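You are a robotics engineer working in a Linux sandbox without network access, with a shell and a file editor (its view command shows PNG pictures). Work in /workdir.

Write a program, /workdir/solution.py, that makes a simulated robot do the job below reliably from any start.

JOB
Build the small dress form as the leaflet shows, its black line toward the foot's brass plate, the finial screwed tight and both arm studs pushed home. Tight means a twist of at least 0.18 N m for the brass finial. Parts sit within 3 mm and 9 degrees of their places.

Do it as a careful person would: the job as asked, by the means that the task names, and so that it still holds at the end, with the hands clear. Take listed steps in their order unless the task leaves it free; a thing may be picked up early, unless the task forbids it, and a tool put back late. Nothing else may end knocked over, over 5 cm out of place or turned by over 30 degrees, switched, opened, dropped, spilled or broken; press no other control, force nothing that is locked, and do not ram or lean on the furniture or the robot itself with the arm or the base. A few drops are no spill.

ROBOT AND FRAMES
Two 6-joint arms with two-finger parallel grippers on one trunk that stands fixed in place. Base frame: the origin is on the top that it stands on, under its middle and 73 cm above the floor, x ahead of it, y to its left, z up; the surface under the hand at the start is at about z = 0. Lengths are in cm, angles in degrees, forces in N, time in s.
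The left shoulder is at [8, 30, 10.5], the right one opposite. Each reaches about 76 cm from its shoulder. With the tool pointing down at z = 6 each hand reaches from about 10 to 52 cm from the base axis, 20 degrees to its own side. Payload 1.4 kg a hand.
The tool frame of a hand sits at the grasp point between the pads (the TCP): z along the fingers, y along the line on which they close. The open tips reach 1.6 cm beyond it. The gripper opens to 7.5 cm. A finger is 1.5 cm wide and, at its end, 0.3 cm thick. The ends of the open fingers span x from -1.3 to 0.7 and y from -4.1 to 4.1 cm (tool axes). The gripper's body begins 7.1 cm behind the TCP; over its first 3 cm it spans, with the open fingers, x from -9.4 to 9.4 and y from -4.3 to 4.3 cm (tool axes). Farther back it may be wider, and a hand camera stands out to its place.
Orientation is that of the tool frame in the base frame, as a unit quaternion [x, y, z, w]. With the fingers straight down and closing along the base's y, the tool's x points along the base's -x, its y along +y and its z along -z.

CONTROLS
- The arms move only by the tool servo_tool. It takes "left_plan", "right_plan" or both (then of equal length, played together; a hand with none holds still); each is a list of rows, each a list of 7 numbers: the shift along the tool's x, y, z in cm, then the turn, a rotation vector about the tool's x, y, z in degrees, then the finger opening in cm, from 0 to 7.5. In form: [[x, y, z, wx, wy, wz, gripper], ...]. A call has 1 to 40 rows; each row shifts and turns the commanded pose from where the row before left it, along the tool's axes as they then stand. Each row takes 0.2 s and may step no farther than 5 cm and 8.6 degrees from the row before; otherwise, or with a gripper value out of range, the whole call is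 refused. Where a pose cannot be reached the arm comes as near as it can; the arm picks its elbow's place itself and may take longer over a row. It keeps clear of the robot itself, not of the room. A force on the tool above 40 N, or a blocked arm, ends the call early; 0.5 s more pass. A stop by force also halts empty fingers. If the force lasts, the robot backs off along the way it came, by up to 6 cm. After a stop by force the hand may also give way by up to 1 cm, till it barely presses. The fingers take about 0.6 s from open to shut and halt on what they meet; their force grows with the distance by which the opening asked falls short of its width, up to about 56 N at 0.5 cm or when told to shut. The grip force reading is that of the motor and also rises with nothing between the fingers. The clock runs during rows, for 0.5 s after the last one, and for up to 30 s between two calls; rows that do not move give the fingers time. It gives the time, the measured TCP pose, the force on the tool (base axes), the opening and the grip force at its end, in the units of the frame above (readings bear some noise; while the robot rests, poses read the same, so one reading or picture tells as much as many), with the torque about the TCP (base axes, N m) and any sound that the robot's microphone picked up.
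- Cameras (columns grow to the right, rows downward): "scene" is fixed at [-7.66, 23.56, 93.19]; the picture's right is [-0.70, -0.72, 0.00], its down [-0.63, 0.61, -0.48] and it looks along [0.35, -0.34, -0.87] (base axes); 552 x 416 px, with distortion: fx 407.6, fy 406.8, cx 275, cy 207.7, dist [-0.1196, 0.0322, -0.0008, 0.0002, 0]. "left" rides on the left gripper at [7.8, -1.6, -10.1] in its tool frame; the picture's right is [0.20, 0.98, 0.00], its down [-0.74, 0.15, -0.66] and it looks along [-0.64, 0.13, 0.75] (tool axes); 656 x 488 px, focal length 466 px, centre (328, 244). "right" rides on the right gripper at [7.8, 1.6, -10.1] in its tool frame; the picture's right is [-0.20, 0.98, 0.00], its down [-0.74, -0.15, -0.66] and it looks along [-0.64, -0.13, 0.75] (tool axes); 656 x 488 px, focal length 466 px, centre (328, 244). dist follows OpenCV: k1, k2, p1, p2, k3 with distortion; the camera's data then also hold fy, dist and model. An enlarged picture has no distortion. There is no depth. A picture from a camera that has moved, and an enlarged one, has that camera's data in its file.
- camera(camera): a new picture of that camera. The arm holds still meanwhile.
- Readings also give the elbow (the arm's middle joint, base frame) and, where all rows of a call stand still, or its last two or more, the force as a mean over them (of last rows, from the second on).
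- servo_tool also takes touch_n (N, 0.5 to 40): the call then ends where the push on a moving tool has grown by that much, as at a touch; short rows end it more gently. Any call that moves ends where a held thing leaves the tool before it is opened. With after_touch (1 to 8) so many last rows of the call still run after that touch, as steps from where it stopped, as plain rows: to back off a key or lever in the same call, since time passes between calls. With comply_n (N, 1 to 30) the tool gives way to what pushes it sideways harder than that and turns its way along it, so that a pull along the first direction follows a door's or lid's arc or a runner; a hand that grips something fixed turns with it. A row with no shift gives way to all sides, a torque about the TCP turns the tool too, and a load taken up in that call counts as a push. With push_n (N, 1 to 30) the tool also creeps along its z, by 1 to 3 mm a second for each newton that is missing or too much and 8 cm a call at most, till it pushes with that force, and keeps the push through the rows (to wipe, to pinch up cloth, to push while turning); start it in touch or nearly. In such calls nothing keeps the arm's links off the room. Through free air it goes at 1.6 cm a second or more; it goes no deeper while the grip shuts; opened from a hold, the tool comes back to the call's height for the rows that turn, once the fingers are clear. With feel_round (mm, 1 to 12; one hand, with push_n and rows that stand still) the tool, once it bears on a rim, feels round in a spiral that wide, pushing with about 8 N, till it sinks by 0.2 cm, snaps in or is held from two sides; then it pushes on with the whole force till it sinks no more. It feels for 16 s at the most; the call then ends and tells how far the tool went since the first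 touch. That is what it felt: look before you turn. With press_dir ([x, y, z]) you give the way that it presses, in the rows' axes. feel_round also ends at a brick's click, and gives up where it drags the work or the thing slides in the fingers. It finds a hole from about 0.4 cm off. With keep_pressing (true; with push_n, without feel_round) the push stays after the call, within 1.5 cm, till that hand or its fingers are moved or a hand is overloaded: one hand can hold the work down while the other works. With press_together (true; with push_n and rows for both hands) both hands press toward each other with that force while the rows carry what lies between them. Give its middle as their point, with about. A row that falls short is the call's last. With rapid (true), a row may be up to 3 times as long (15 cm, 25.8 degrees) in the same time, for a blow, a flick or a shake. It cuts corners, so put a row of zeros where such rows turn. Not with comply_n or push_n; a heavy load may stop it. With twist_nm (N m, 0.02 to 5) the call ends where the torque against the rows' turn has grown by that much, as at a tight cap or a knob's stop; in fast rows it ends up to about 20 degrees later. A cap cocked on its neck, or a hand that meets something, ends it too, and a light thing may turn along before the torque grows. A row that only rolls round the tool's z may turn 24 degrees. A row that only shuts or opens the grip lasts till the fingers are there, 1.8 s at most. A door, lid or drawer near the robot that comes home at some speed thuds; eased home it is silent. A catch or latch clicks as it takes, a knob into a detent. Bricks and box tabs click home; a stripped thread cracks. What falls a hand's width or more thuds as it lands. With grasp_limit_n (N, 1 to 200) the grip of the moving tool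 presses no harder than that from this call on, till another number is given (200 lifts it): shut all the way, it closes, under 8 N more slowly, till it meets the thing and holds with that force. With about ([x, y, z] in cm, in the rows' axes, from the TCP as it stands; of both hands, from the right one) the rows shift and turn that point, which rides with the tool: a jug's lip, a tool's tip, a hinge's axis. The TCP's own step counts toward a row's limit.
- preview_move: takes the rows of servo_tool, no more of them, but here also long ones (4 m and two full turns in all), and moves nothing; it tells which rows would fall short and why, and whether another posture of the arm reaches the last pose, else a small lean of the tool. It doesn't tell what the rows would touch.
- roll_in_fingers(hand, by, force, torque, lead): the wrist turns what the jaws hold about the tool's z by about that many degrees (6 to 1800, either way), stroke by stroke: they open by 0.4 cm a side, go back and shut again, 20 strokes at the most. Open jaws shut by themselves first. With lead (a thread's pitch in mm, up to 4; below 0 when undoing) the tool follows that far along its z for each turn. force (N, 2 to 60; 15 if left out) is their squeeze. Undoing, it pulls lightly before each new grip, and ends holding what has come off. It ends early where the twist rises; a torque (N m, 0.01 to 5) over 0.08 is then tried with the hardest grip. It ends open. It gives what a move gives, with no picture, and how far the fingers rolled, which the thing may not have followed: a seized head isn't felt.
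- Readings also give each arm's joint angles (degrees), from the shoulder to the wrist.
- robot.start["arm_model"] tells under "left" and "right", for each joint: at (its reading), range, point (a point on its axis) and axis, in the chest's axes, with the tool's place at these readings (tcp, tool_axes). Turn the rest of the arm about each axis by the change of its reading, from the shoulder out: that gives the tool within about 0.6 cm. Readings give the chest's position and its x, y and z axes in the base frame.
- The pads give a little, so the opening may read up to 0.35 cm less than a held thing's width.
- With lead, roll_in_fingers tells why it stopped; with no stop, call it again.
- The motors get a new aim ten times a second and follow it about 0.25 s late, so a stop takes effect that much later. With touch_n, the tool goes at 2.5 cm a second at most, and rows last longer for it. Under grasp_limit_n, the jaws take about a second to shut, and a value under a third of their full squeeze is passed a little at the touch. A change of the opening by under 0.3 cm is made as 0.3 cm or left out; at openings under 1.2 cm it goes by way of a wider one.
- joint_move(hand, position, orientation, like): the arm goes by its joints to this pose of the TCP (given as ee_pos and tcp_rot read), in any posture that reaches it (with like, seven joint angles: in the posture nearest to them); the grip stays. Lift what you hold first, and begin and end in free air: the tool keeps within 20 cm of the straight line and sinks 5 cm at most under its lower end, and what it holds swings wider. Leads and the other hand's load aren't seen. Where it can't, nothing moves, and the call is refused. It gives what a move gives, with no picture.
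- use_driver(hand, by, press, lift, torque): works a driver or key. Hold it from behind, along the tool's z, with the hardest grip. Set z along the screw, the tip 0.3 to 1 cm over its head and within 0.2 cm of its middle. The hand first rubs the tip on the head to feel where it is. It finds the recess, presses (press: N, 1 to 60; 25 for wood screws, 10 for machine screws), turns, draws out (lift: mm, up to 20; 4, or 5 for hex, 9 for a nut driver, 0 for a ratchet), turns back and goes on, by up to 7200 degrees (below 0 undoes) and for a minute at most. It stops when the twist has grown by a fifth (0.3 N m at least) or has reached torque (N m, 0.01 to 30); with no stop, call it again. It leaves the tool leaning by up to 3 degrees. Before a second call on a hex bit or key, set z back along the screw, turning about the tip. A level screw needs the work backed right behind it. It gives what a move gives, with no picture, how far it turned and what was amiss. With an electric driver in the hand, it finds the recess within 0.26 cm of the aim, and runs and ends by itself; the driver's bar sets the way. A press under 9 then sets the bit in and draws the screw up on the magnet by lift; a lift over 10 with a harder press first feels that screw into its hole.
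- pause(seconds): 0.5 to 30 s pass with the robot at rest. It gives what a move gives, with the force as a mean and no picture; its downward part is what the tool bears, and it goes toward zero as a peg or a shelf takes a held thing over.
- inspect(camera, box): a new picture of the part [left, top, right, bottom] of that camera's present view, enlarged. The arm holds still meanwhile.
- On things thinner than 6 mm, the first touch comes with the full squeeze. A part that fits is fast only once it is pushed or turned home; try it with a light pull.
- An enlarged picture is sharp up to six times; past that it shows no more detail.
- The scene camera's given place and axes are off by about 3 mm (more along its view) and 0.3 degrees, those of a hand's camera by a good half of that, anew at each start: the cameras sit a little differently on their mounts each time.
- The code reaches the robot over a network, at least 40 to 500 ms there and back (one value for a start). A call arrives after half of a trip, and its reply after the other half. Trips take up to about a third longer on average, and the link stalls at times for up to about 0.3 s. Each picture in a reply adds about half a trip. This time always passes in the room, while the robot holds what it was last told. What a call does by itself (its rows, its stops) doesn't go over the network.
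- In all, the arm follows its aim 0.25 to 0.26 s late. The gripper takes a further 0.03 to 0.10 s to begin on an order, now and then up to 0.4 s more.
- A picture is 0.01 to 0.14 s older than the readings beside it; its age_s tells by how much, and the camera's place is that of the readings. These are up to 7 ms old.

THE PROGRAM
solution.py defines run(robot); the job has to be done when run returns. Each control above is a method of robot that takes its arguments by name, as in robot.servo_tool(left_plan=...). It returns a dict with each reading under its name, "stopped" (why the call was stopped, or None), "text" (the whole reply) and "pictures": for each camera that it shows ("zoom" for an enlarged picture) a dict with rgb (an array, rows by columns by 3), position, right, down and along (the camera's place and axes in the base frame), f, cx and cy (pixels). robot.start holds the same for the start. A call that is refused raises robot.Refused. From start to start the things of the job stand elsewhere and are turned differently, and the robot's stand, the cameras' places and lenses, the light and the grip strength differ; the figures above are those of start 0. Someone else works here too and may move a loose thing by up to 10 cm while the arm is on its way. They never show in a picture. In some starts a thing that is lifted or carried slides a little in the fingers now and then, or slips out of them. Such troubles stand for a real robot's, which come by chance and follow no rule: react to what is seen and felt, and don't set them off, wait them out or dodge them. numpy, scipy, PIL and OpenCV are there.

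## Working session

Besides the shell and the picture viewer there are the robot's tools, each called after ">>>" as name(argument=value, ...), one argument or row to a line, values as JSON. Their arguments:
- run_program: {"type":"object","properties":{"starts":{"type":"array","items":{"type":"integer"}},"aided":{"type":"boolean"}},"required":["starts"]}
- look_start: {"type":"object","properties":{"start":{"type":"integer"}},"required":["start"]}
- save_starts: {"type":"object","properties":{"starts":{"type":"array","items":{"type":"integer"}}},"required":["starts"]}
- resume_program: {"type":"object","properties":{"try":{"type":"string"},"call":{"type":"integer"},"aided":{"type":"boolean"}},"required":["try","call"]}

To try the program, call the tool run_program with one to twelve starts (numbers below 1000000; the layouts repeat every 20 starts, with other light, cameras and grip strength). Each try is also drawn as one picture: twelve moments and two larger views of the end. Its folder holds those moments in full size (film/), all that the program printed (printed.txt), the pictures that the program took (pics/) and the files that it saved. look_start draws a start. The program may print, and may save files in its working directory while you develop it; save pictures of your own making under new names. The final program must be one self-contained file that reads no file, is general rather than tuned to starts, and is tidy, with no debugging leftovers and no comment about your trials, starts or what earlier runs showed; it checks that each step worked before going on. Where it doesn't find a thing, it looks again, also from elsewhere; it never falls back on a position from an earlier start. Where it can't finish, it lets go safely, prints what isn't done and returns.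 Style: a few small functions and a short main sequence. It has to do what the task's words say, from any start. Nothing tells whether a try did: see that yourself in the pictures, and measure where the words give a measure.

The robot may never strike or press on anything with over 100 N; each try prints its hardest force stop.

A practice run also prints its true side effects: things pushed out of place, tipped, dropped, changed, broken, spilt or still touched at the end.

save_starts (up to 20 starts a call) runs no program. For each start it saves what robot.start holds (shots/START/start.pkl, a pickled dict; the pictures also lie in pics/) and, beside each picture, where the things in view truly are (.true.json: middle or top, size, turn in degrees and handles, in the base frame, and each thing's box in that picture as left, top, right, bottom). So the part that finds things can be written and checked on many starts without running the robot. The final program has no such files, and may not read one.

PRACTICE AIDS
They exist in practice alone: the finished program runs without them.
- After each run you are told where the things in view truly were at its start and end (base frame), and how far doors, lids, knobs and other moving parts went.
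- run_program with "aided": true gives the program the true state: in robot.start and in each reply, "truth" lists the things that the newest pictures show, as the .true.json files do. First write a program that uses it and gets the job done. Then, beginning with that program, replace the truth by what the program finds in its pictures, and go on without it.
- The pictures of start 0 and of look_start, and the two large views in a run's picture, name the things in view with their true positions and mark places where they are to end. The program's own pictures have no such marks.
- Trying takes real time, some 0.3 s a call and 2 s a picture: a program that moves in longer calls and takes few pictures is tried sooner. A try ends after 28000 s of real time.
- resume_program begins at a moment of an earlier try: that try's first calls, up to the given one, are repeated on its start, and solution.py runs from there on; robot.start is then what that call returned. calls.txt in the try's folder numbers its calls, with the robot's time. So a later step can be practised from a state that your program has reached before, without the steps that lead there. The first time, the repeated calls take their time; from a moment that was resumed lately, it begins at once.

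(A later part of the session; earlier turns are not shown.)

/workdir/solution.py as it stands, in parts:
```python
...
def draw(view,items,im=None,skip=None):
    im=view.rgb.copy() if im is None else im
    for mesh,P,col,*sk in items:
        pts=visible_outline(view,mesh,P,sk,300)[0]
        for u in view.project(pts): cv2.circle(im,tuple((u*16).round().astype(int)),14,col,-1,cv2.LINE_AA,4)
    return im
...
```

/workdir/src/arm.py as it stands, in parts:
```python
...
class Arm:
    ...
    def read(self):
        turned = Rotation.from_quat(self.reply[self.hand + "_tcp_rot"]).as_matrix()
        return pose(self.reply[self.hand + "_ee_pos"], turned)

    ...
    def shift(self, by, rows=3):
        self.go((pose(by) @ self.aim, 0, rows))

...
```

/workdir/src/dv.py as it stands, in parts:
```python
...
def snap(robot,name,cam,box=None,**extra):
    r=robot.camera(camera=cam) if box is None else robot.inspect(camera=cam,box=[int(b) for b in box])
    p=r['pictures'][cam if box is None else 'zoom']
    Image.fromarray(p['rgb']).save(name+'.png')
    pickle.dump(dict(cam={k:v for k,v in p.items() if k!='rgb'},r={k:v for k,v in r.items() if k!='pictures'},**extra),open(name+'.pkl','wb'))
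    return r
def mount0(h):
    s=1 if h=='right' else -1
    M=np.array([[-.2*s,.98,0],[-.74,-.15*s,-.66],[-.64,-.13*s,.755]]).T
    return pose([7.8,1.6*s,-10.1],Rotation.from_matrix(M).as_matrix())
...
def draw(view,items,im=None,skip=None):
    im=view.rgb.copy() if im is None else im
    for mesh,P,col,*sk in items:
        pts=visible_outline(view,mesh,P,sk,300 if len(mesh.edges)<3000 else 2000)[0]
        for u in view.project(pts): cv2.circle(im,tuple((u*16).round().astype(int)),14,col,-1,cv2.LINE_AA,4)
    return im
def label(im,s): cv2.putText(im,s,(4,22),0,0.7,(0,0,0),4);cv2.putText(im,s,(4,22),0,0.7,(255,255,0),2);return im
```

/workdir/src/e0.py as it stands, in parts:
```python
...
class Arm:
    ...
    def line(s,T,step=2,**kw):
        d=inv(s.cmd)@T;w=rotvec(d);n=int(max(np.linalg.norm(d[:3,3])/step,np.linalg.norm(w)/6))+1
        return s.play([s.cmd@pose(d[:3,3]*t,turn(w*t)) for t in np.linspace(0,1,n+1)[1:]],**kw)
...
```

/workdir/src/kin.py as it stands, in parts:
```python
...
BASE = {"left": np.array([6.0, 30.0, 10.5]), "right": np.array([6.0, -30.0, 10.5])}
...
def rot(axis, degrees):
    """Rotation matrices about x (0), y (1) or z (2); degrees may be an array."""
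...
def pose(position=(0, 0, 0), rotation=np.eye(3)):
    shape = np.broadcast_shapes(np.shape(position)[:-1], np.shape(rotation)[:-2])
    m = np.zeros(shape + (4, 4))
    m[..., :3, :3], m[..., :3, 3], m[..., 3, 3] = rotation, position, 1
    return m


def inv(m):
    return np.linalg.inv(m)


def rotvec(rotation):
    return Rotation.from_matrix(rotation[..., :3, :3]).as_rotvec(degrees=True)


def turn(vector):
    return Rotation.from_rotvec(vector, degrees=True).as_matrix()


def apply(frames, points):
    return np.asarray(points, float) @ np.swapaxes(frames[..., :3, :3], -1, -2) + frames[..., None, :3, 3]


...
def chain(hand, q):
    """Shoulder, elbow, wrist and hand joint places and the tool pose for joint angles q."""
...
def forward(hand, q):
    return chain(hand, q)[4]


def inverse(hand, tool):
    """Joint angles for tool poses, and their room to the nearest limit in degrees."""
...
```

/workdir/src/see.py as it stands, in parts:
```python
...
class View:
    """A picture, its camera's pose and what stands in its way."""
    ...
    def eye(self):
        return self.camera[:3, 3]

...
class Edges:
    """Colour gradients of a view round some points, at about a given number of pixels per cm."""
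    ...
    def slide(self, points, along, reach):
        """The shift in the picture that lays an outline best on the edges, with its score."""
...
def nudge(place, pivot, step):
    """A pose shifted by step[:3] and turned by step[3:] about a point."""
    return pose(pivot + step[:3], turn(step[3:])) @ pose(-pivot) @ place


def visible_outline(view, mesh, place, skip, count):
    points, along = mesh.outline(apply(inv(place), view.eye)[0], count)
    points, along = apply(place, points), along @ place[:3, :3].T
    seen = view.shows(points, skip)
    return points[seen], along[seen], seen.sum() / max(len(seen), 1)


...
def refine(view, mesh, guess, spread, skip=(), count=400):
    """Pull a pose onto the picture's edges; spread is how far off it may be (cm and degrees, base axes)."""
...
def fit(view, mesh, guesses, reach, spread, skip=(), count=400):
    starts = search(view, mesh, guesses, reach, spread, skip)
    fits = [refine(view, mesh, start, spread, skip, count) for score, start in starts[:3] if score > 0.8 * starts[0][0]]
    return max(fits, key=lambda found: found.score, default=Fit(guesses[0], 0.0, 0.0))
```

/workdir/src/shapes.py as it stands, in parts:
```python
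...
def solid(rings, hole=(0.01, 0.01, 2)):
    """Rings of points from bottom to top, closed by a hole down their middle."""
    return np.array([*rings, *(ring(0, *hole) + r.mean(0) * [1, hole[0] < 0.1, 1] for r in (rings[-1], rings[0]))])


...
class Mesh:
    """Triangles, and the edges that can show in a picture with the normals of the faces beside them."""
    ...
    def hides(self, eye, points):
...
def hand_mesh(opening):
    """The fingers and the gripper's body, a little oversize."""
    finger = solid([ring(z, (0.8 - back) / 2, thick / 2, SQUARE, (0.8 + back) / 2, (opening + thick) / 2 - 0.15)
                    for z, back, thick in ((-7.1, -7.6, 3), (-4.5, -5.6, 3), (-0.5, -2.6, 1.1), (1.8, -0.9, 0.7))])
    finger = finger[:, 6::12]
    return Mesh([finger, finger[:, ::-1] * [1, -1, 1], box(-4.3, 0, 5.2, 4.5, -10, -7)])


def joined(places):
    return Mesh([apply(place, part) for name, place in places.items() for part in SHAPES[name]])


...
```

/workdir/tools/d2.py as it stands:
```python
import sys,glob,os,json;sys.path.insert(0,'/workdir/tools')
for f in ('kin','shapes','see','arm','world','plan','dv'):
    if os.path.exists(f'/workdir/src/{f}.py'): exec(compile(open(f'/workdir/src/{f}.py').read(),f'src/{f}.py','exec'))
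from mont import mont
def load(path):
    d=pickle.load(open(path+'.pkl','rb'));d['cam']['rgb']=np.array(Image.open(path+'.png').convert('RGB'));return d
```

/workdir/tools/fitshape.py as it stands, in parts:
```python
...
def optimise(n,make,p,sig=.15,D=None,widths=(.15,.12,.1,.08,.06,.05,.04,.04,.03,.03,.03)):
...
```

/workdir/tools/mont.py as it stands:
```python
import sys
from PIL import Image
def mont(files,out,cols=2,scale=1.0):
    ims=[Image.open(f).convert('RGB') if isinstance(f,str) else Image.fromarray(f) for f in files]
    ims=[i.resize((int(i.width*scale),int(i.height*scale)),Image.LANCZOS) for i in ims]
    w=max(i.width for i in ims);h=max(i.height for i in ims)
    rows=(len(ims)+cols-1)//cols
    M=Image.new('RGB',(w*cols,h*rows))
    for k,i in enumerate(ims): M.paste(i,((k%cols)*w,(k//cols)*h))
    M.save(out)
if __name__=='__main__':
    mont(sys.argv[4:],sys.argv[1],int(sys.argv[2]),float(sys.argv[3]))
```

>>> run_program(
  starts=[0,18,9],
  aided=true,
)

```text
start 0: the program ran to its end; ended at 215 s after 147 calls; force stops 0; side effects: none; picture: runs/016_start0/film.png
truly, at the start (base frame, cm): black foot middle [30.9, -14.8, 1.7], turned -86.0 degrees; column middle [44.6, -30.4, 13.5], turned -88.0 degrees; turned stem middle [32.9, 1.0, 1.9], turned -143.0 degrees; hem plate middle [18.3, 0.6, 0.4], turned 5.0 degrees; hip section middle [43.9, -0.6, 1.8], turned -45.0 degrees; waist section middle [49.5, -47.7, 1.6], turned 113.0 degrees; rib section middle [15.9, -17.2, 1.0], turned 27.0 degrees; bust section middle [12.7, 15.7, 1.3], turned -77.0 degrees; shoulder section middle [28.2, 21.3, 1.7], turned -120.0 degrees; neck section middle [47.9, -18.8, 0.9], turned 86.0 degrees; neck plate middle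 [34.4, -46.6, 0.4], turned -144.0 degrees; arm stud middle [37.7, -28.7, 4.0], turned 92.0 degrees; arm stud middle [37.9, -32.4, 4.0], turned 92.0 degrees; brass finial middle [64.4, -28.1, 1.4], turned 100.0 degrees; dress form leaflet middle [62.0, -1.0, 13.3], turned -93.0 degrees; parts holder middle [41.6, -30.5, 2.5], turned -88.0 degrees
truly, at the end (base frame, cm): black foot middle [30.9, -14.8, 1.7], turned -86.0 degrees; column middle [44.6, -30.4, 13.5], turned -88.0 degrees; turned stem middle [32.9, 1.0, 1.9], turned -143.0 degrees; hem plate middle [18.3, 0.6, 0.4], turned 5.0 degrees; hip section middle [43.9, -0.6, 1.8], turned -45.0 degrees; waist section middle [49.5, -47.7, 1.6], turned 113.0 degrees; rib section middle [15.9, -17.2, 1.0], turned 27.0 degrees; bust section middle [12.7, 15.7, 1.3], turned -77.0 degrees; shoulder section middle [28.2, 21.3, 1.7], turned -120.0 degrees; neck section middle [47.9, -18.8, 0.9], turned 86.0 degrees; neck plate middle [34.4, -46.6, 0.4], turned -144.0 degrees; arm stud middle [37.7, -28.7, 4.0], turned 92.0 degrees; arm stud middle [37.9, -32.4, 4.0], turned 92.0 degrees; brass finial middle [64.4, -28.1, 1.4], turned 100.0 degrees; parts holder middle [41.6, -30.5, 2.5], turned -88.0 degrees

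start 18: the program ran to its end; ended at 222 s after 147 calls; force stops 0; side effects: none; picture: runs/016_start18/film.png
truly, at the start (base frame, cm): black foot middle [18.3, -7.7, 1.7], turned -122.0 degrees; column middle [44.5, -15.5, 13.5], turned -63.0 degrees; turned stem middle [32.3, 0.3, 1.9], turned 105.0 degrees; hem plate middle [26.6, 14.1, 0.4], turned -95.0 degrees; hip section middle [43.2, 33.4, 1.8], turned 95.0 degrees; waist section middle [17.1, -25.9, 1.6], turned -27.0 degrees; rib section middle [45.0, 2.3, 1.0], turned -45.0 degrees; bust section middle [28.7, 33.8, 1.3], turned -20.0 degrees; shoulder section middle [44.9, 20.1, 1.7], turned 58.0 degrees; neck section middle [38.0, -48.6, 0.9], turned -133.0 degrees; neck plate middle [36.5, -35.6, 0.4], turned -23.0 degrees; arm stud middle [37.5, -16.9, 4.0], turned 117.0 degrees; arm stud middle [39.2, -20.2, 4.0], turned 117.0 degrees; brass finial middle [59.1, -37.7, 1.4], turned 146.0 degrees; parts holder middle [41.8, -16.8, 2.5], turned -63.0 degrees; dress form leaflet middle [63.2, 0.7, 13.3], turned -91.0 degrees
truly, at the end (base frame, cm): black foot middle [18.3, -7.7, 1.7], turned -122.0 degrees; column middle [44.5, -15.5, 13.5], turned -63.0 degrees; turned stem middle [32.3, 0.3, 1.9], turned 105.0 degrees; hem plate middle [26.6, 14.1, 0.4], turned -95.0 degrees; hip section middle [43.2, 33.4, 1.8], turned 95.0 degrees; waist section middle [17.1, -25.9, 1.6], turned -27.0 degrees; rib section middle [45.0, 2.3, 1.0], turned -45.0 degrees; bust section middle [28.7, 33.8, 1.3], turned -20.0 degrees; shoulder section middle [44.9, 20.1, 1.7], turned 58.0 degrees; neck section middle [38.0, -48.6, 0.9], turned -133.0 degrees; neck plate middle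 [36.5, -35.6, 0.4], turned -23.0 degrees; arm stud middle [37.5, -16.9, 4.0], turned 117.0 degrees; brass finial middle [59.1, -37.7, 1.4], turned 146.0 degrees

start 9: the program ran to its end; ended at 223 s after 147 calls; force stops 0; side effects: none; picture: runs/016_start9/film.png
truly, at the start (base frame, cm): black foot middle [38.6, -11.9, 1.7], turned 95.0 degrees; column middle [38.0, -32.6, 13.5], turned -107.0 degrees; turned stem middle [17.8, -52.0, 1.9], turned -29.0 degrees; hem plate middle [14.6, -7.2, 0.4], turned 65.0 degrees; hip section middle [49.6, 21.6, 1.8], turned 100.0 degrees; waist section middle [42.0, -50.7, 1.6], turned -144.0 degrees; rib section middle [9.5, 7.8, 1.0], turned -59.0 degrees; bust section middle [37.5, 13.8, 1.3], turned 167.0 degrees; shoulder section middle [37.3, 26.3, 1.7], turned -42.0 degrees; neck section middle [19.2, -23.8, 0.9], turned 145.0 degrees; neck plate middle [16.4, -38.1, 0.4], turned -73.0 degrees; arm stud middle [32.0, -28.8, 4.0], turned 73.0 degrees; brass finial middle [29.4, -47.5, 1.4], turned -146.0 degrees; parts holder middle [35.1, -31.7, 2.5], turned -107.0 degrees
truly, at the end (base frame, cm): black foot middle [38.6, -11.9, 1.7], turned 95.0 degrees; column middle [38.0, -32.6, 13.5], turned -107.0 degrees; turned stem middle [17.8, -52.0, 1.9], turned -29.0 degrees; hem plate middle [14.6, -7.2, 0.4], turned 65.0 degrees; hip section middle [49.6, 21.6, 1.8], turned 100.0 degrees; waist section middle [42.0, -50.7, 1.6], turned -144.0 degrees; rib section middle [9.5, 7.8, 1.0], turned -59.0 degrees; bust section middle [37.5, 13.8, 1.3], turned 167.0 degrees; shoulder section middle [37.3, 26.3, 1.7], turned -42.0 degrees; neck section middle [19.2, -23.8, 0.9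], turned 145.0 degrees; neck plate middle [16.4, -38.1, 0.4], turned -73.0 degrees; arm stud middle [32.0, -28.8, 4.0], turned 73.0 degrees; arm stud middle [31.0, -32.4, 4.0], turned 73.0 degrees; brass finial middle [29.4, -47.5, 1.4], turned -146.0 degrees; parts holder middle [35.1, -31.7, 2.5], turned -107.0 degrees
```

```bash
cd /workdir && cat > /tmp/a.py <<'E'
exec(open('tools/d2.py').read())
ims=[];out={};HM=hand_mesh(7.5)
for st in (0,18,9):
  for h in('left','right'):
    fs=sorted(glob.glob(f'runs/016_start{st}/{h}*.pkl'));W=None;sc=[];t=time.time()
    for f in fs:
        d=load(f[:-4]);W=W or joined({k:v for k,v in d['places'].items()});v=View(d['cam']);T=v.camera@inv(mount0(h))
        v.blocked=lambda eye,p,skip:HM.hides(apply(inv(T),eye)[0],apply(inv(T),p))
        G=[nudge(np.eye(4),T[:3,3],np.r_[v.camera[:3,2]*z,v.camera[:3,2]*a]) for a in(-4.5,-3,-1.5,0,1.5,3,4.5) for z in(-1,0,1)]
        E=None;S=[]
        for g in G:
            p,al,_=visible_outline(v,W,g,(),1500);E=E or Edges(v,p,50,6);s,sh=E.slide(p,al,5.)
            w=v.camera[:3,:3]@np.degrees([-sh[1],sh[0],0])/E.zoom/v.f;S.append((s,nudge(g,v.eye,np.r_[0,0,0,w])))
        S.sort(key=lambda x:-x[0])
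        F=max((refine(v,W,refine(v,W,g,(1,1,1,3,3,3),count=1500).pose,(1,1,1,3,3,3),count=1500) for s,g in S[:2]),key=lambda f:f.score)
        out[f[:-4]]=(T,inv(F.pose)@T,F.score);sc.append(F.score)
        if f==fs[3]: ims.append(label(draw(v,[(W,F.pose,(255,0,255))]),f'{F.score:.2f}'))
    print(st,h,round(time.time()-t),np.round(sc,2))
pickle.dump(out,open('/tmp/cal.pkl','wb'))
mont(ims,'v/a.png',3,0.8)
E
sed -i 's/pts=visible_outline(view,mesh,P,sk,300)/pts=visible_outline(view,mesh,P,sk,300 if len(mesh.edges)<3000 else 2000)/' src/dv.py; python3 /tmp/a.py
```

```text
0 left 42 [0.43 0.5  0.47 0.6  0.56 0.51 0.64 0.58 0.53 0.52 0.51 0.55 0.51 0.53 0.5  0.43 0.54 0.53 0.45 0.44 0.61 0.46 0.49 0.56 0.46 0.52 0.51 0.5  0.65 0.57 0.54 0.57 0.45 0.44]
0 right 39 [0.46 0.37 0.48 0.56 0.54 0.52 0.39 0.39 0.46 0.47 0.52 0.37 0.51 0.46 0.52 0.42 0.43 0.51 0.56 0.44 0.47 0.37 0.37 0.43 0.45 0.41 0.43 0.47 0.49 0.35 0.46 0.43 0.43 0.4 ]
18 left 41 [0.39 0.5  0.52 0.46 0.4  0.48 0.5  0.63 0.56 0.63 0.52 0.51 0.51 0.55 0.48 0.47 0.48 0.46 0.52 0.47 0.42 0.43 0.42 0.5  0.42 0.43 0.51 0.52 0.45 0.44 0.47 0.48 0.42 0.5 ]
18 right 38 [0.75 0.46 0.45 0.45 0.46 0.45 0.39 0.5  0.59 0.47 0.49 0.49 0.53 0.38 0.51 0.67 0.67 0.67 0.51 0.51 0.72 0.47 0.48 0.48 0.4  0.47 0.53 0.47 0.51 0.38 0.49 0.47 0.7  0.44]
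9 left 38 [0.37 0.52 0.22 0.24 0.32 0.29 0.25 0.18 0.36 0.52 0.49 0.46 0.53 0.49 0.32 0.48 0.53 0.54 0.43 0.49 0.39 0.45 0.45 0.36 0.24 0.22 0.26 0.2  0.34 0.51 0.24 0.45 0.48 0.22]
9 right 39 [0.47 0.54 0.47 0.45 0.49 0.44 0.48 0.51 0.48 0.48 0.27 0.45 0.49 0.49 0.4  0.6  0.6  0.49 0.54 0.58 0.45 0.56 0.51 0.6  0.54 0.48 0.28 0.5  0.58 0.41 0.66 0.62 0.47 0.41]
```

View /workdir/v/a.png

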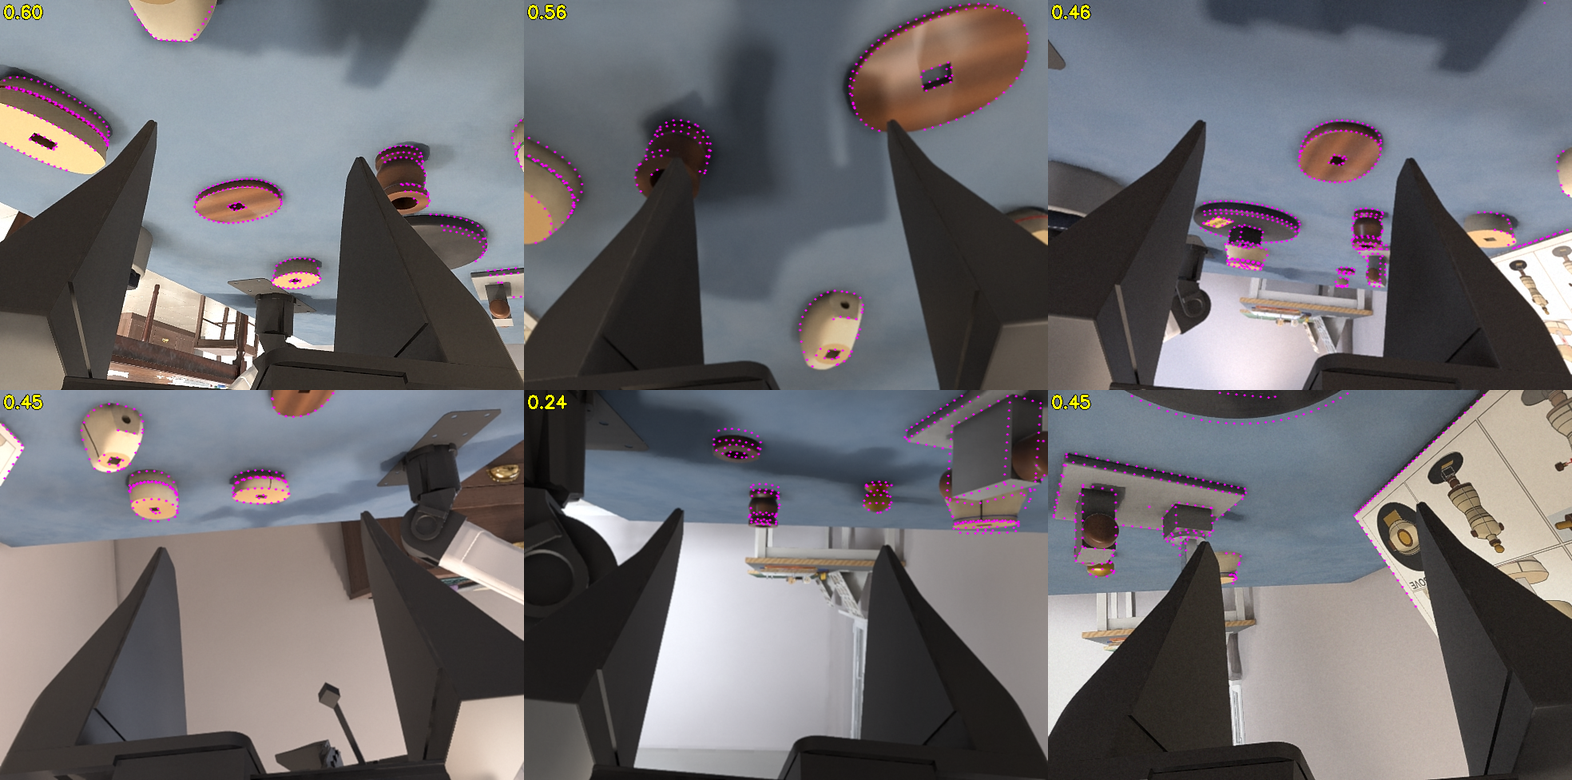

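```bash
cd /workdir && cat > /tmp/b.py <<'E'
exec(open('tools/d2.py').read())
out=pickle.load(open('/tmp/cal.pkl','rb'))
def grav(h,q):
    def U(q):
        s,e,w,r,T=chain(h,q);return (1.4*(s[2]+e[2])/2+1.0*(e[2]+w[2])/2+.45*(w[2]+r[2])/2+.9*apply(T,[-4,0,-11])[0,2])*.0981
    return np.array([(U(q+.01*e)-U(q))/np.radians(.01) for e in np.eye(6)])
im=np.full((6*150,12*150,3),255,'u1');row=0
for st in (0,18,9):
 for h in('left','right'):
  D=[v for k,v in out.items() if f'start{st}/{h}' in k and v[2]>.38]
  Q=np.array([inverse(h,d[0])[0] for d in D]);Tt=np.array([d[1] for d in D]);dQ=inverse(h,Tt)[0]-Q;G=np.array([grav(h,q) for q in Q])
  for j in range(6):
    for c,X in enumerate((Q,G)):
      x0=(j+6*c)*150;cv2.rectangle(im,(x0,row*150),(x0+150,row*150+150),(0,0,0));cv2.line(im,(x0,row*150+75),(x0+150,row*150+75),(200,200,200))
      for x,y in zip(X[:,j],dQ[:,j]): cv2.circle(im,(int(x0+5+140*(x-X[:,j].min())/(np.ptp(X[:,j])+1e-3)),int(row*150+75-np.clip(y,-6,6)*12)),2,(255*c,0,255*(1-c)),-1)
  row+=1
  for name,sig in dict(E=[0]*6+[1,1,1,5,5,5]+[0]*12,JM=[3]*6+[.2,.2,.3,.2,.2,.2]+[0]*12,JMG=[3]*6+[.2,.2,.3,.2,.2,.2]+[1]*6+[0]*6,JMGS=[3]*6+[.2,.2,.3,.2,.2,.2]+[1]*6+[.03]*6).items():
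    sig=np.array(sig)
    def res(x):
        p=x*sig;C=inv(forward(h,Q+p[:6]-G*p[12:18]+Q*p[18:])@pose(p[6:9],turn(p[9:12])))@Tt
        return np.c_[C[:,:3,3],rotvec(C)]
    x=least_squares(lambda x:np.r_[(res(x)/[.1,.1,.1,.2,.2,.2]).ravel(),x],np.zeros(24),loss='soft_l1').x
    print(st,h,len(Q),name,'mad',1.48*np.median(np.abs(res(x)),0),(x*sig)[sig>0] if name in('E','JMGS') else '')
Image.fromarray(im).save('v/b.png')
E
python3 /tmp/b.py
```

```text
0 left 34 E mad [0.3  0.25 0.22 1.28 2.12 0.25] [ 0.21 -0.02 -0.09 -1.27  0.9  -1.44]
0 left 34 JM mad [0.13 0.19 0.15 0.59 0.61 0.32] 
0 left 34 JMG mad [0.12 0.23 0.16 0.49 0.47 0.32] 
0 left 34 JMGS mad [0.1  0.19 0.14 0.38 0.38 0.28] [-0.82 -2.06  3.2   0.06 -2.4  -2.26  0.15  0.07 -0.11 -0.24  0.13 -0.01 -0.    0.41 -0.68  0.56 -0.24  0.    0.   -0.04  0.   -0.01 -0.   -0.  ]
0 right 29 E mad [0.47 0.57 0.26 2.04 1.24 0.99] [ 0.09 -0.13  0.58 -0.65  1.31 -0.68]
0 right 29 JM mad [0.23 0.43 0.26 0.52 0.41 0.41] 
0 right 29 JMG mad [0.23 0.38 0.3  0.42 0.52 0.36] 
0 right 29 JMGS mad [0.2  0.26 0.3  0.37 0.5  0.54] [-0.21  0.43 -2.3   1.17 -0.14 -1.27 -0.33 -0.06  0.52 -0.19  0.01 -0.   -0.    0.06  0.33  1.15  0.23  0.01 -0.01 -0.    0.    0.    0.   -0.  ]
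18 left 34 E mad [0.21 0.21 0.33 0.83 1.13 0.46] [ 0.17 -0.25 -0.04 -0.86  0.02 -2.47]
18 left 34 JM mad [0.21 0.14 0.26 0.26 0.43 0.33] 
18 left 34 JMG mad [0.19 0.14 0.23 0.49 0.47 0.32] 
18 left 34 JMGS mad [0.18 0.15 0.24 0.55 0.42 0.33] [-0.35 -2.27  1.14 -0.91 -1.04 -2.95  0.09 -0.06 -0.18 -0.37  0.14 -0.    0.    0.41  0.05 -0.06 -0.04  0.    0.   -0.05 -0.01 -0.   -0.01  0.  ]
18 right 32 E mad [0.53 0.58 0.31 2.67 0.99 1.18] [ 0.22  0.3  -0.77 -0.25 -0.92  2.25]
18 right 32 JM mad [0.37 0.47 0.32 0.45 0.54 0.28] 
18 right 32 JMG mad [0.27 0.46 0.23 0.39 0.31 0.38] 
18 right 32 JMGS mad [0.24 0.34 0.23 0.47 0.32 0.47] [ 0.24 -1.2   2.95 -3.1   0.19  2.67  0.13  0.03 -0.85  0.24 -0.04  0.01 -0.   -0.05 -0.39  1.17  0.13  0.    0.01  0.03  0.01  0.   -0.01  0.  ]
9 left 17 E mad [0.87 0.62 0.54 4.43 2.16 1.51] [-0.06 -0.41 -0.49 -0.76 -3.82  4.13]
9 left 17 JM mad [0.24 0.64 0.61 0.82 0.58 0.67] 
9 left 17 JMG mad [0.23 0.51 0.4  0.94 0.38 0.54] 
9 left 17 JMGS mad [0.22 0.32 0.39 1.03 0.37 0.38] [-1.84 -3.97  6.98 -3.73 -3.56  2.64  0.08 -0.47 -0.59 -0.35  0.08  0.02 -0.    0.24 -0.92 -0.05  0.04  0.    0.01 -0.01  0.   -0.01 -0.   -0.  ]
9 right 32 E mad [1.   0.75 0.38 2.48 2.18 1.34] [ 0.2  -0.37  0.4   1.99  2.66  2.95]
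9 right 32 JM mad [0.55 0.53 0.49 0.54 0.86 0.26] 
9 right 32 JMG mad [0.57 0.42 0.44 0.61 0.85 0.28] 
9 right 32 JMGS mad [0.5  0.32 0.46 0.51 0.81 0.63] [-0.21  2.52 -4.72  3.56  0.76  2.49 -0.43 -0.28  0.26 -0.25  0.16  0.02  0.   -0.08  0.63  0.55 -0.2  -0.01 -0.02  0.01 -0.   -0.   -0.01 -0.  ]
```

View /workdir/v/b.png

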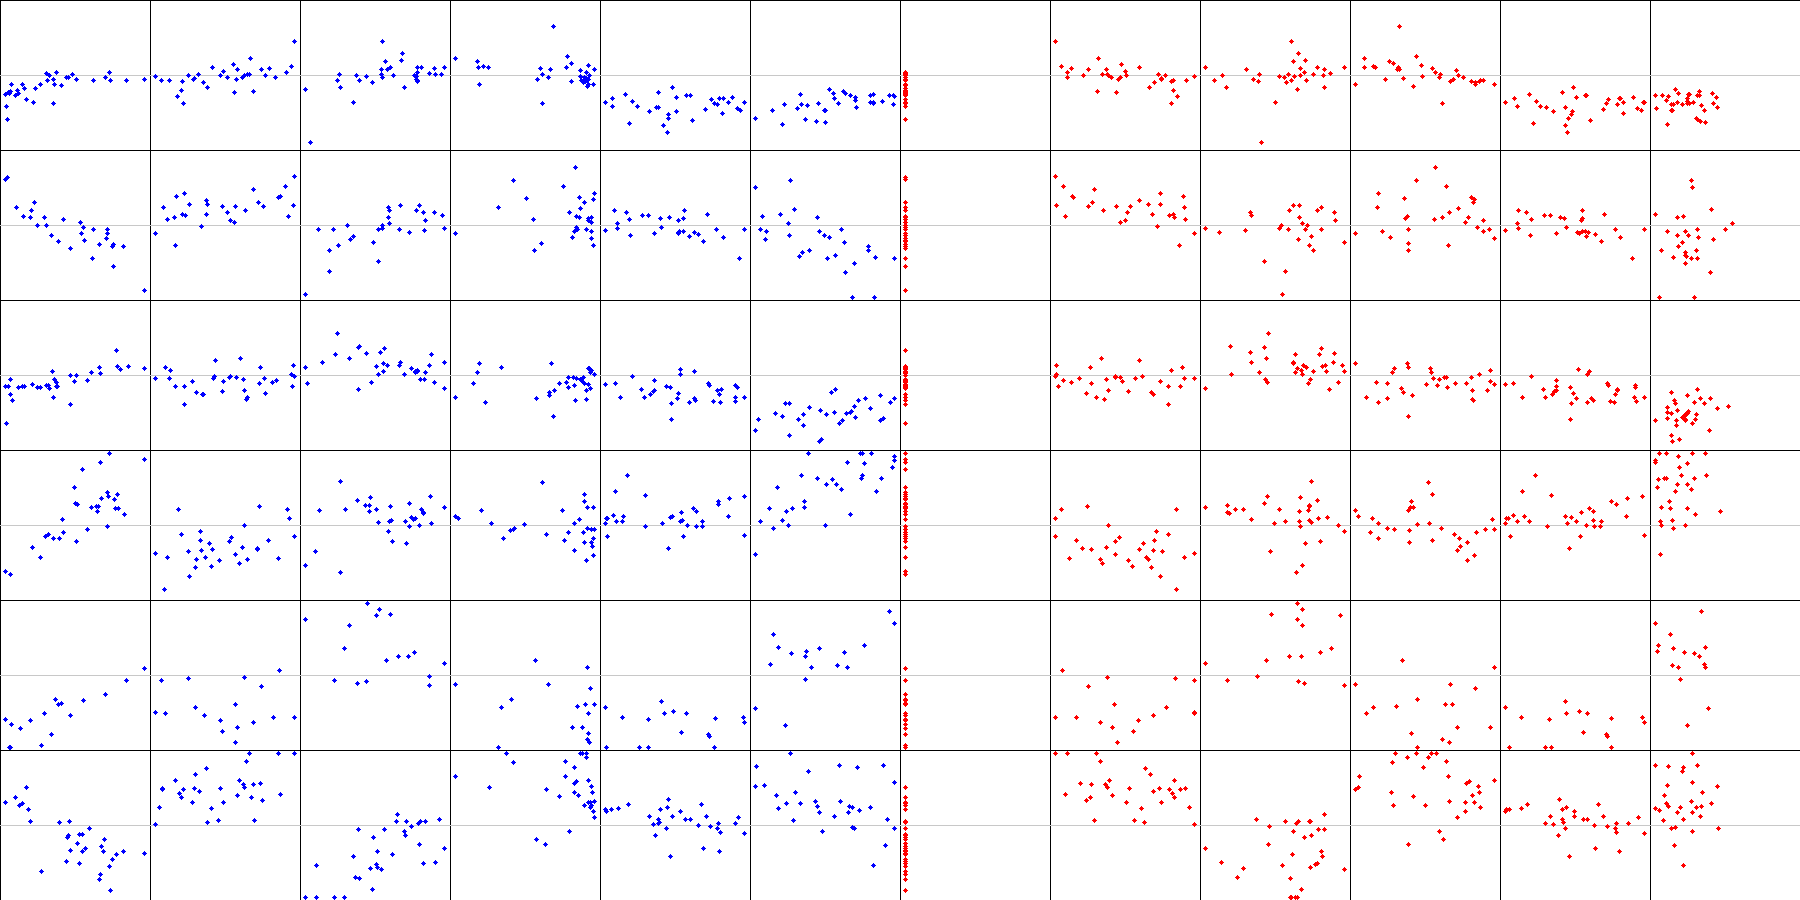

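```bash
cd /workdir && cat > /tmp/b.py <<'E'
exec(open('tools/d2.py').read())
out=pickle.load(open('/tmp/cal.pkl','rb'))
def grav(h,q):
    def U(q):
        s,e,w,r,T=chain(h,q);return (1.4*(s[2]+e[2])/2+1.0*(e[2]+w[2])/2+.45*(w[2]+r[2])/2+.9*apply(T,[-4,0,-11])[0,2])*.0981
    return np.array([(U(q+.01*e)-U(q))/np.radians(.01) for e in np.eye(6)])
P=dict(J=[3]*6,M=[.3,.3,.3,.3,.3,.3],G=[.3]*6,S=[.03]*6,B=[2,2,2,3,3,3],P=[3]*6,K=[.5]*6)
for st in (0,18,9):
 for h in('left','right'):
  ks=sorted(k for k in out if f'start{st}/{h}' in k);Q=np.array([inverse(h,out[k][0])[0] for k in ks]);K=np.sign(np.diff(Q,axis=0,prepend=Q[:1]));ok=np.array([out[k][2]>.38 for k in ks])
  Tt=np.array([out[k][1] for k in ks])[ok];Q,K=Q[ok],K[ok];G=np.array([grav(h,q) for q in Q])
  for name in ('JMB','JMP','JMBG','JMBGK','JMBGS'):
    sig=np.concatenate([np.array(v)*(k in name) for k,v in P.items()])
    def res(x):
        p=np.zeros(len(sig));p[sig>0]=x*sig[sig>0];q=Q+p[:6]-G*p[12:18]+Q*p[18:24]+K*p[36:];T=forward(h,q);T[:,:3,3]=forward(h,q+p[30:36])[:,:3,3]
        C=inv(nudge(T,BASE[h],p[24:30])@pose(p[6:9],turn(p[9:12])))@Tt
        return np.c_[C[:,:3,3],rotvec(C)]
    x=least_squares(lambda x:np.r_[(res(x)/[.1,.1,.1,.2,.2,.2]).ravel(),x],np.zeros((sig>0).sum()),loss='soft_l1').x
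    print(st,h,len(Q),name,'mad',1.48*np.median(np.abs(res(x)),0),x*sig[sig>0] if name in('JMBGK',) else '')
E
python3 /tmp/b.py
```

```text
0 left 34 JMB mad [0.11 0.13 0.14 0.39 0.39 0.21] 
0 left 34 JMP mad [0.11 0.23 0.16 0.58 0.59 0.28] 
0 left 34 JMBG mad [0.08 0.18 0.12 0.3  0.22 0.18] 
0 left 34 JMBGK mad [0.07 0.15 0.14 0.28 0.21 0.2 ] [-0.34  0.14  0.46 -0.84 -2.21 -2.16  0.19  0.11  0.   -0.03  0.45 -0.03 -0.    0.09  0.02  0.31  1.25  0.   -0.09 -0.08  0.15 -0.54 -0.91 -0.34 -0.1  -0.04 -0.01 -0.07 -0.06 -0.03]
0 left 34 JMBGS mad [0.08 0.16 0.11 0.33 0.21 0.22] 
0 right 29 JMB mad [0.1  0.09 0.18 0.4  0.28 0.37] 
0 right 29 JMP mad [0.25 0.43 0.29 0.57 0.62 0.34] 
0 right 29 JMBG mad [0.1  0.09 0.19 0.21 0.38 0.26] 
0 right 29 JMBGK mad [0.09 0.07 0.15 0.2  0.36 0.27] [-0.04  0.    0.6   1.54 -0.21 -0.89 -0.16  0.03  0.23 -0.2   0.38 -0.01 -0.    0.08  0.01  0.5   0.35  0.    0.86 -0.01 -0.2   0.01 -0.97 -0.04 -0.13  0.01  0.07  0.05 -0.06 -0.04]
0 right 29 JMBGS mad [0.11 0.08 0.17 0.23 0.37 0.28] 
18 left 34 JMB mad [0.17 0.11 0.16 0.33 0.46 0.25] 
18 left 34 JMP mad [0.16 0.16 0.21 0.36 0.48 0.34] 
18 left 34 JMBG mad [0.14 0.1  0.15 0.36 0.29 0.21] 
18 left 34 JMBGK mad [0.16 0.12 0.14 0.28 0.31 0.22] [-0.04  0.26 -0.42 -1.25 -0.69 -2.89  0.04  0.06 -0.05  0.06  0.55 -0.02 -0.    0.06  0.19 -0.14  0.74  0.   -0.4   0.06  0.01 -0.04 -1.02 -0.04 -0.14 -0.07 -0.02  0.   -0.04 -0.09]
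18 left 34 JMBGS mad [0.14 0.09 0.14 0.34 0.3  0.22] 
18 right 32 JMB mad [0.1  0.18 0.17 0.41 0.55 0.33] 
18 right 32 JMP mad [0.37 0.45 0.24 0.5  0.53 0.26] 
18 right 32 JMBG mad [0.11 0.21 0.17 0.28 0.38 0.34] 
18 right 32 JMBGK mad [0.07 0.14 0.17 0.29 0.38 0.23] [ 0.01 -0.53  0.9  -3.14  0.05  2.33  0.23 -0.01 -0.51  0.09  0.31  0.02  0.    0.08 -0.03  0.54  0.56  0.   -0.93 -0.09  0.2  -0.02 -0.28  0.01 -0.09 -0.07 -0.01 -0.05 -0.12 -0.14]
18 right 32 JMBGS mad [0.12 0.17 0.16 0.28 0.38 0.3 ] 
9 left 17 JMB mad [0.2  0.16 0.4  0.5  0.61 0.46] 
9 left 17 JMP mad [0.34 0.34 0.42 0.7  0.37 0.65] 
9 left 17 JMBG mad [0.15 0.12 0.25 0.27 0.48 0.69] 
9 left 17 JMBGK mad [0.1  0.12 0.18 0.34 0.48 0.57] [-0.81 -1.44 -1.05 -3.23 -3.87  3.37 -0.2  -0.07 -0.09 -0.11  0.75  0.03 -0.    0.14  0.34 -0.36  0.4  -0.   -1.37 -0.26 -0.5  -0.9  -0.94 -0.81 -0.03 -0.19 -0.12 -0.04 -0.08 -0.14]
9 left 17 JMBGS mad [0.09 0.15 0.19 0.12 0.42 0.42] 
9 right 32 JMB mad [0.19 0.16 0.23 0.45 0.7  0.29] 
9 right 32 JMP mad [0.45 0.43 0.3  0.58 0.86 0.32] 
9 right 32 JMBG mad [0.14 0.13 0.24 0.28 0.58 0.38] 
9 right 32 JMBGK mad [0.17 0.15 0.21 0.4  0.49 0.38] [-0.01 -0.31  1.38  2.67  0.76  3.11 -0.29 -0.1   0.16  0.06  0.32  0.03  0.    0.1  -0.07  0.87  0.12 -0.    1.45  0.1   0.14  0.17 -0.4  -0.01 -0.1  -0.14  0.01 -0.12 -0.16 -0.  ]
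9 right 32 JMBGS mad [0.14 0.19 0.25 0.32 0.48 0.33] 
```

```bash
cd /workdir && cat > /tmp/b.py <<'E'
exec(open('tools/d2.py').read())
out=pickle.load(open('/tmp/cal.pkl','rb'))
def grav(h,q):
    def U(q):
        s,e,w,r,T=chain(h,q);return (1.4*(s[2]+e[2])/2+1.0*(e[2]+w[2])/2+.45*(w[2]+r[2])/2+.9*apply(T,[-4,0,-11])[0,2])*.0981
    return np.array([(U(q+.01*e)-U(q))/np.radians(.01) for e in np.eye(6)])
P=dict(J=[1,1,1,3,3,3],M=[.3,.3,.3,.3,.3,.3],G=[0,.3,.3,1,1,0],T=[2,2,2,0,0,0],B=[2,2,2,0,0,0],R=[0,0,0,1,1,0],K=[.5]*6)
for st in (0,18,9):
 for h in('left','right'):
  ks=sorted(k for k in out if f'start{st}/{h}' in k);Q=np.array([inverse(h,out[k][0])[0] for k in ks]);K=np.sign(np.diff(Q,axis=0,prepend=Q[:1]));ok=np.array([out[k][2]>.42 for k in ks])
  Tt=np.array([out[k][1] for k in ks])[ok];Q,K=Q[ok],K[ok];G=np.array([grav(h,q) for q in Q])
  print(st,h,pickle.load(open(f'shots/{st}/start.pkl','rb'))[h+'_ee_pos'])
  for name in ('JMGB','JMGT','JMGBT'):
    sig=np.concatenate([np.array(v)*(k in name) for k,v in P.items()])
    def res(x):
        p=np.zeros(len(sig));p[sig>0]=x*sig[sig>0];q=Q+p[:6]-G*p[12:18]+K*p[36:];T=forward(h,q);T[:,:3,3]+=rot(2,q[:,0])@p[18:21]
        C=inv(nudge(T,BASE[h],p[24:30]+p[30:36])@pose(p[6:9],turn(p[9:12])))@Tt
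        return np.c_[C[:,:3,3],rotvec(C)]
    x=least_squares(lambda x:np.r_[(res(x)/[.1,.1,.1,.2,.2,.2]).ravel(),x],np.zeros((sig>0).sum()),loss='soft_l1').x
    print('  ',len(Q),name,'mad',1.48*np.median(np.abs(res(x)),0),x*sig[sig>0] if name in('JMGBT',) else '')
E
python3 /tmp/b.py
```

```text
0 left [39.66, 29.56, 12.25]
   34 JMGB mad [0.08 0.23 0.19 0.51 0.43 0.26] 
   34 JMGT mad [0.1  0.21 0.17 0.47 0.41 0.26] 
   34 JMGBT mad [0.1  0.2  0.17 0.47 0.42 0.26] [-0.61 -0.73  1.41 -0.77 -2.42 -1.99  0.21  0.09  0.02 -0.09  0.06 -0.02  0.07 -0.14  0.68  0.68  0.18 -0.09  0.15 -0.14 -0.06  0.15]
0 right [19.06, -62.18, 12.28]
   24 JMGB mad [0.11 0.09 0.16 0.36 0.65 0.34] 
   24 JMGT mad [0.17 0.47 0.22 0.27 0.52 0.24] 
   24 JMGBT mad [0.13 0.11 0.15 0.42 0.65 0.35] [-0.34 -0.68  0.52  1.84 -0.11 -1.22 -0.21  0.04  0.14 -0.3  -0.01 -0.01  0.08  0.01  0.7   0.03  0.06  0.15 -0.13  0.88  0.   -0.13]
18 left [39.64, 29.54, 12.2]
   31 JMGB mad [0.18 0.09 0.22 0.38 0.47 0.25] 
   31 JMGT mad [0.12 0.11 0.28 0.41 0.54 0.28] 
   31 JMGBT mad [0.17 0.09 0.22 0.38 0.48 0.25] [-0.15 -0.13 -0.54 -1.28 -1.   -2.66  0.1   0.04 -0.   -0.22  0.12 -0.02  0.06  0.2   0.27  0.65 -0.01  0.02  0.1  -0.45 -0.06  0.1 ]
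18 right [39.31, -29.55, 12.6]
   30 JMGB mad [0.09 0.16 0.18 0.34 0.35 0.29] 
   30 JMGT mad [0.33 0.44 0.16 0.29 0.42 0.36] 
   30 JMGBT mad [0.1  0.16 0.16 0.36 0.33 0.3 ] [-0.06 -0.86  0.9  -2.93  0.13  2.22  0.17 -0.   -0.48  0.09  0.08  0.02  0.09 -0.04  0.85  1.05  0.12  0.06  0.07 -0.99 -0.05  0.07]
9 left [39.36, 29.58, 11.95]
   16 JMGB mad [0.15 0.15 0.49 0.61 0.44 0.74] 
   16 JMGT mad [0.25 0.38 0.44 0.78 0.37 0.69] 
   16 JMGBT mad [0.11 0.14 0.46 0.64 0.41 0.73] [-1.83 -1.35 -0.04 -3.05 -3.49  3.03 -0.23 -0.1  -0.18 -0.03  0.19  0.03  0.03  0.02 -0.53 -0.04 -0.17  0.18 -0.23 -1.34 -0.17 -0.23]
9 right [19.53, -62.38, 12.28]
   29 JMGB mad [0.11 0.11 0.24 0.41 0.62 0.29] 
   29 JMGT mad [0.42 0.37 0.39 0.52 0.57 0.28] 
   29 JMGBT mad [0.12 0.18 0.2  0.34 0.64 0.31] [-0.09 -1.3   2.45  2.68  0.7   3.03 -0.33 -0.1   0.25  0.09  0.35  0.03  0.12 -0.17  1.21  0.7   0.32  0.07  0.12  1.45  0.03  0.12]
```

```bash
cd /workdir
cat > /tmp/a.py <<'E'
exec(open('tools/fitshape.py').read())
def mk(p):
    R=np.array(p).reshape(-1,4)
    f=solid([np.array([(fr,3.75+t,z),(b,3.75+min(t,.3),z),(b,3.75,z),(fr,3.75,z)]).repeat(12,0) for z,fr,b,t in R])[:,6::12]
    return [f,f[:,::-1]*[1,-1,1]]
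p=[-7.1,.55,-7.3,2.55,-4.5,.55,-5.3,2.55,-.5,.55,-2.3,.7,.9,.55,-1.25,.45,1.6,.5,-.65,.25]
def mount1(h):
    s=1 if h=='right' else -1
    return mount0(h)@pose([.01*s,.035,.02],turn([-.03,-.13*s,.155*s]))
print(mount1('right').round(4).tolist(),rotvec(mount1('right')),rotvec(mount1('left')))
D=[]
for s in range(20):
    r=pickle.load(open(f'shots/{s}/start.pkl','rb'))
    for h in('left','right'):
        v=View(r['pictures'][h]);T=v.camera@inv(mount1(h));v.blocked=lambda e,X,sk,T=T:apply(inv(T),X)[:,2]<-5;sp=np.array([.25,.25,.25,.2,.2,.2])
        F=fit(v,Mesh(mk(p)),[pose(v.camera[:3,2]*z)@T for z in(-.6,-.3,0,.3,.6)],.7,sp);D.append([v,F.pose,T,sp,(s,h)])
p,D=optimise('finger',mk,p,.3,D,widths=(.1,.08,.06,.05,.04,.03,.03,.02,.02));m=Mesh(mk(p))
X=np.array([np.r_[(inv(d[1])@d[2])[:3,3],rotvec(inv(d[1])@d[2])] for d in D]);print(X.mean(0),X.std(0))
for d,x in zip(D,X):
    if d[4][0] in(0,18,9): print(d[4],x)
mont([draw(d[0],[(m,d[1],(255,0,255))]) for d in D[:2]],'v/a.png',2,1)
E
python3 /tmp/a.py
```

```text
[[-0.2029, -0.7386, -0.6429, 7.7593], [0.9792, -0.153, -0.1332, 1.6019], [0.0, -0.6566, 0.7543, -10.1079], [0.0, 0.0, 0.0, 1.0]] [-29.5  -36.24  96.82] [-34.35 -27.96  74.7 ]
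finger [-7.08, 0.59, -7.3, 2.63, -5.03, 1.02, -5.21, 1.87, -1.46, 0.79, -2.75, 0.64, 0.21, 0.68, -1.63, 0.43, 1.49, 0.59, -0.47, 0.27] 
   sc [0.64 0.62 0.66 0.59 0.65 0.58 0.64 0.61 0.6  0.65 0.65 0.64 0.64 0.6  0.64 0.61 0.59 0.6  0.63 0.63 0.61 0.57 0.65 0.6  0.63 0.61 0.61 0.62 0.64 0.62 0.64 0.55 0.64 0.58 0.62 0.39 0.64 0.6  0.64
 0.65]
[-0.01 -0.02  0.04  0.02  0.   -0.01] [0.12 0.1  0.17 0.37 0.06 0.15]
(0, 'left') [ 0.16  0.15 -0.12  0.31  0.06 -0.12]
(0, 'right') [-0.15  0.06  0.32 -0.46  0.1   0.07]
(9, 'left') [ 0.06  0.07 -0.09  0.27  0.02 -0.09]
(9, 'right') [-0.32 -0.14  0.2  -0.35 -0.13  0.15]
(18, 'left') [ 0.07  0.11  0.06  0.43  0.1  -0.21]
(18, 'right') [ 0.27  0.04 -0.32 -0.27  0.07  0.08]
```

View /workdir/v/a.png

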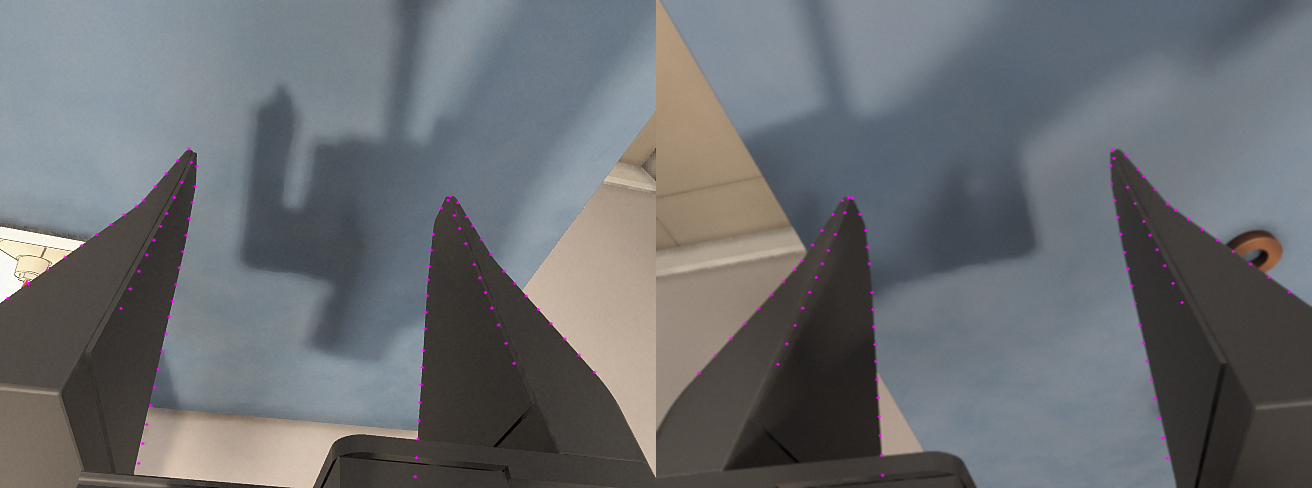

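```bash
cd /workdir && sed -i 's/sp=np.array(\[.25,.25,.25,.2,.2,.2\])/sp=np.array([.25,.25,.25,.02,.02,.02])/; s/^mont.*//' /tmp/a.py && python3 /tmp/a.py | grep -v sc; python3 tools/mont.py v/a.png 4 0.75 runs/004_start*/all.png; python3 -c "
import pickle
d=pickle.load(open('/workdir/runs/004_start3/all.pkl','rb'));print(d['cam'])
d=pickle.load(open('/workdir/runs/004_start3/hem_plate.pkl','rb'));print(d['cam'])"
```

```text
[[-0.2029, -0.7386, -0.6429, 7.7593], [0.9792, -0.153, -0.1332, 1.6019], [0.0, -0.6566, 0.7543, -10.1079], [0.0, 0.0, 0.0, 1.0]] [-29.5  -36.24  96.82] [-34.35 -27.96  74.7 ]
finger [-7.08, 0.67, -7.3, 2.65, -4.82, 0.73, -5.17, 2.11, -1.39, 0.74, -2.72, 0.67, 0.23, 0.67, -1.59, 0.43, 1.45, 0.63, -0.45, 0.25] 
 0.59]
[-0.01 -0.02  0.04 -0.   -0.   -0.  ] [0.12 0.1  0.17 0.01 0.   0.  ]
(0, 'left') [ 0.16  0.15 -0.13  0.    0.   -0.  ]
(0, 'right') [-0.16  0.06  0.31 -0.01  0.    0.  ]
(9, 'left') [ 0.07  0.06 -0.11 -0.    0.    0.  ]
(9, 'right') [-0.32 -0.14  0.19 -0.01 -0.    0.  ]
(18, 'left') [ 0.06  0.13  0.07  0.01  0.   -0.  ]
(18, 'right') [ 0.28  0.04 -0.34  0.    0.   -0.  ]
{'position': array([-47.7 , -65.57,  90.58]), 'right': array([ 0.7112, -0.703 ,  0.    ]), 'down': array([-0.409 , -0.4138, -0.8133]), 'along': array([ 0.5718,  0.5784, -0.5818]), 'f': 500.4, 'cx': 275.0, 'cy': 207.7, 'fy': 499.4, 'dist': array([-0.1196,  0.0322, -0.0008,  0.0002,  0.    ]), 'model': 'radial', 'age_s': 0.069}
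{'position': array([-47.7 , -65.57,  90.58]), 'right': array([ 0.7112, -0.703 ,  0.    ]), 'down': array([-0.409 , -0.4138, -0.8133]), 'along': array([ 0.5718,  0.5784, -0.5818]), 'f': 4695.8, 'cx': 831.8, 'cy': -172.4, 'age_s': 0.053}
```

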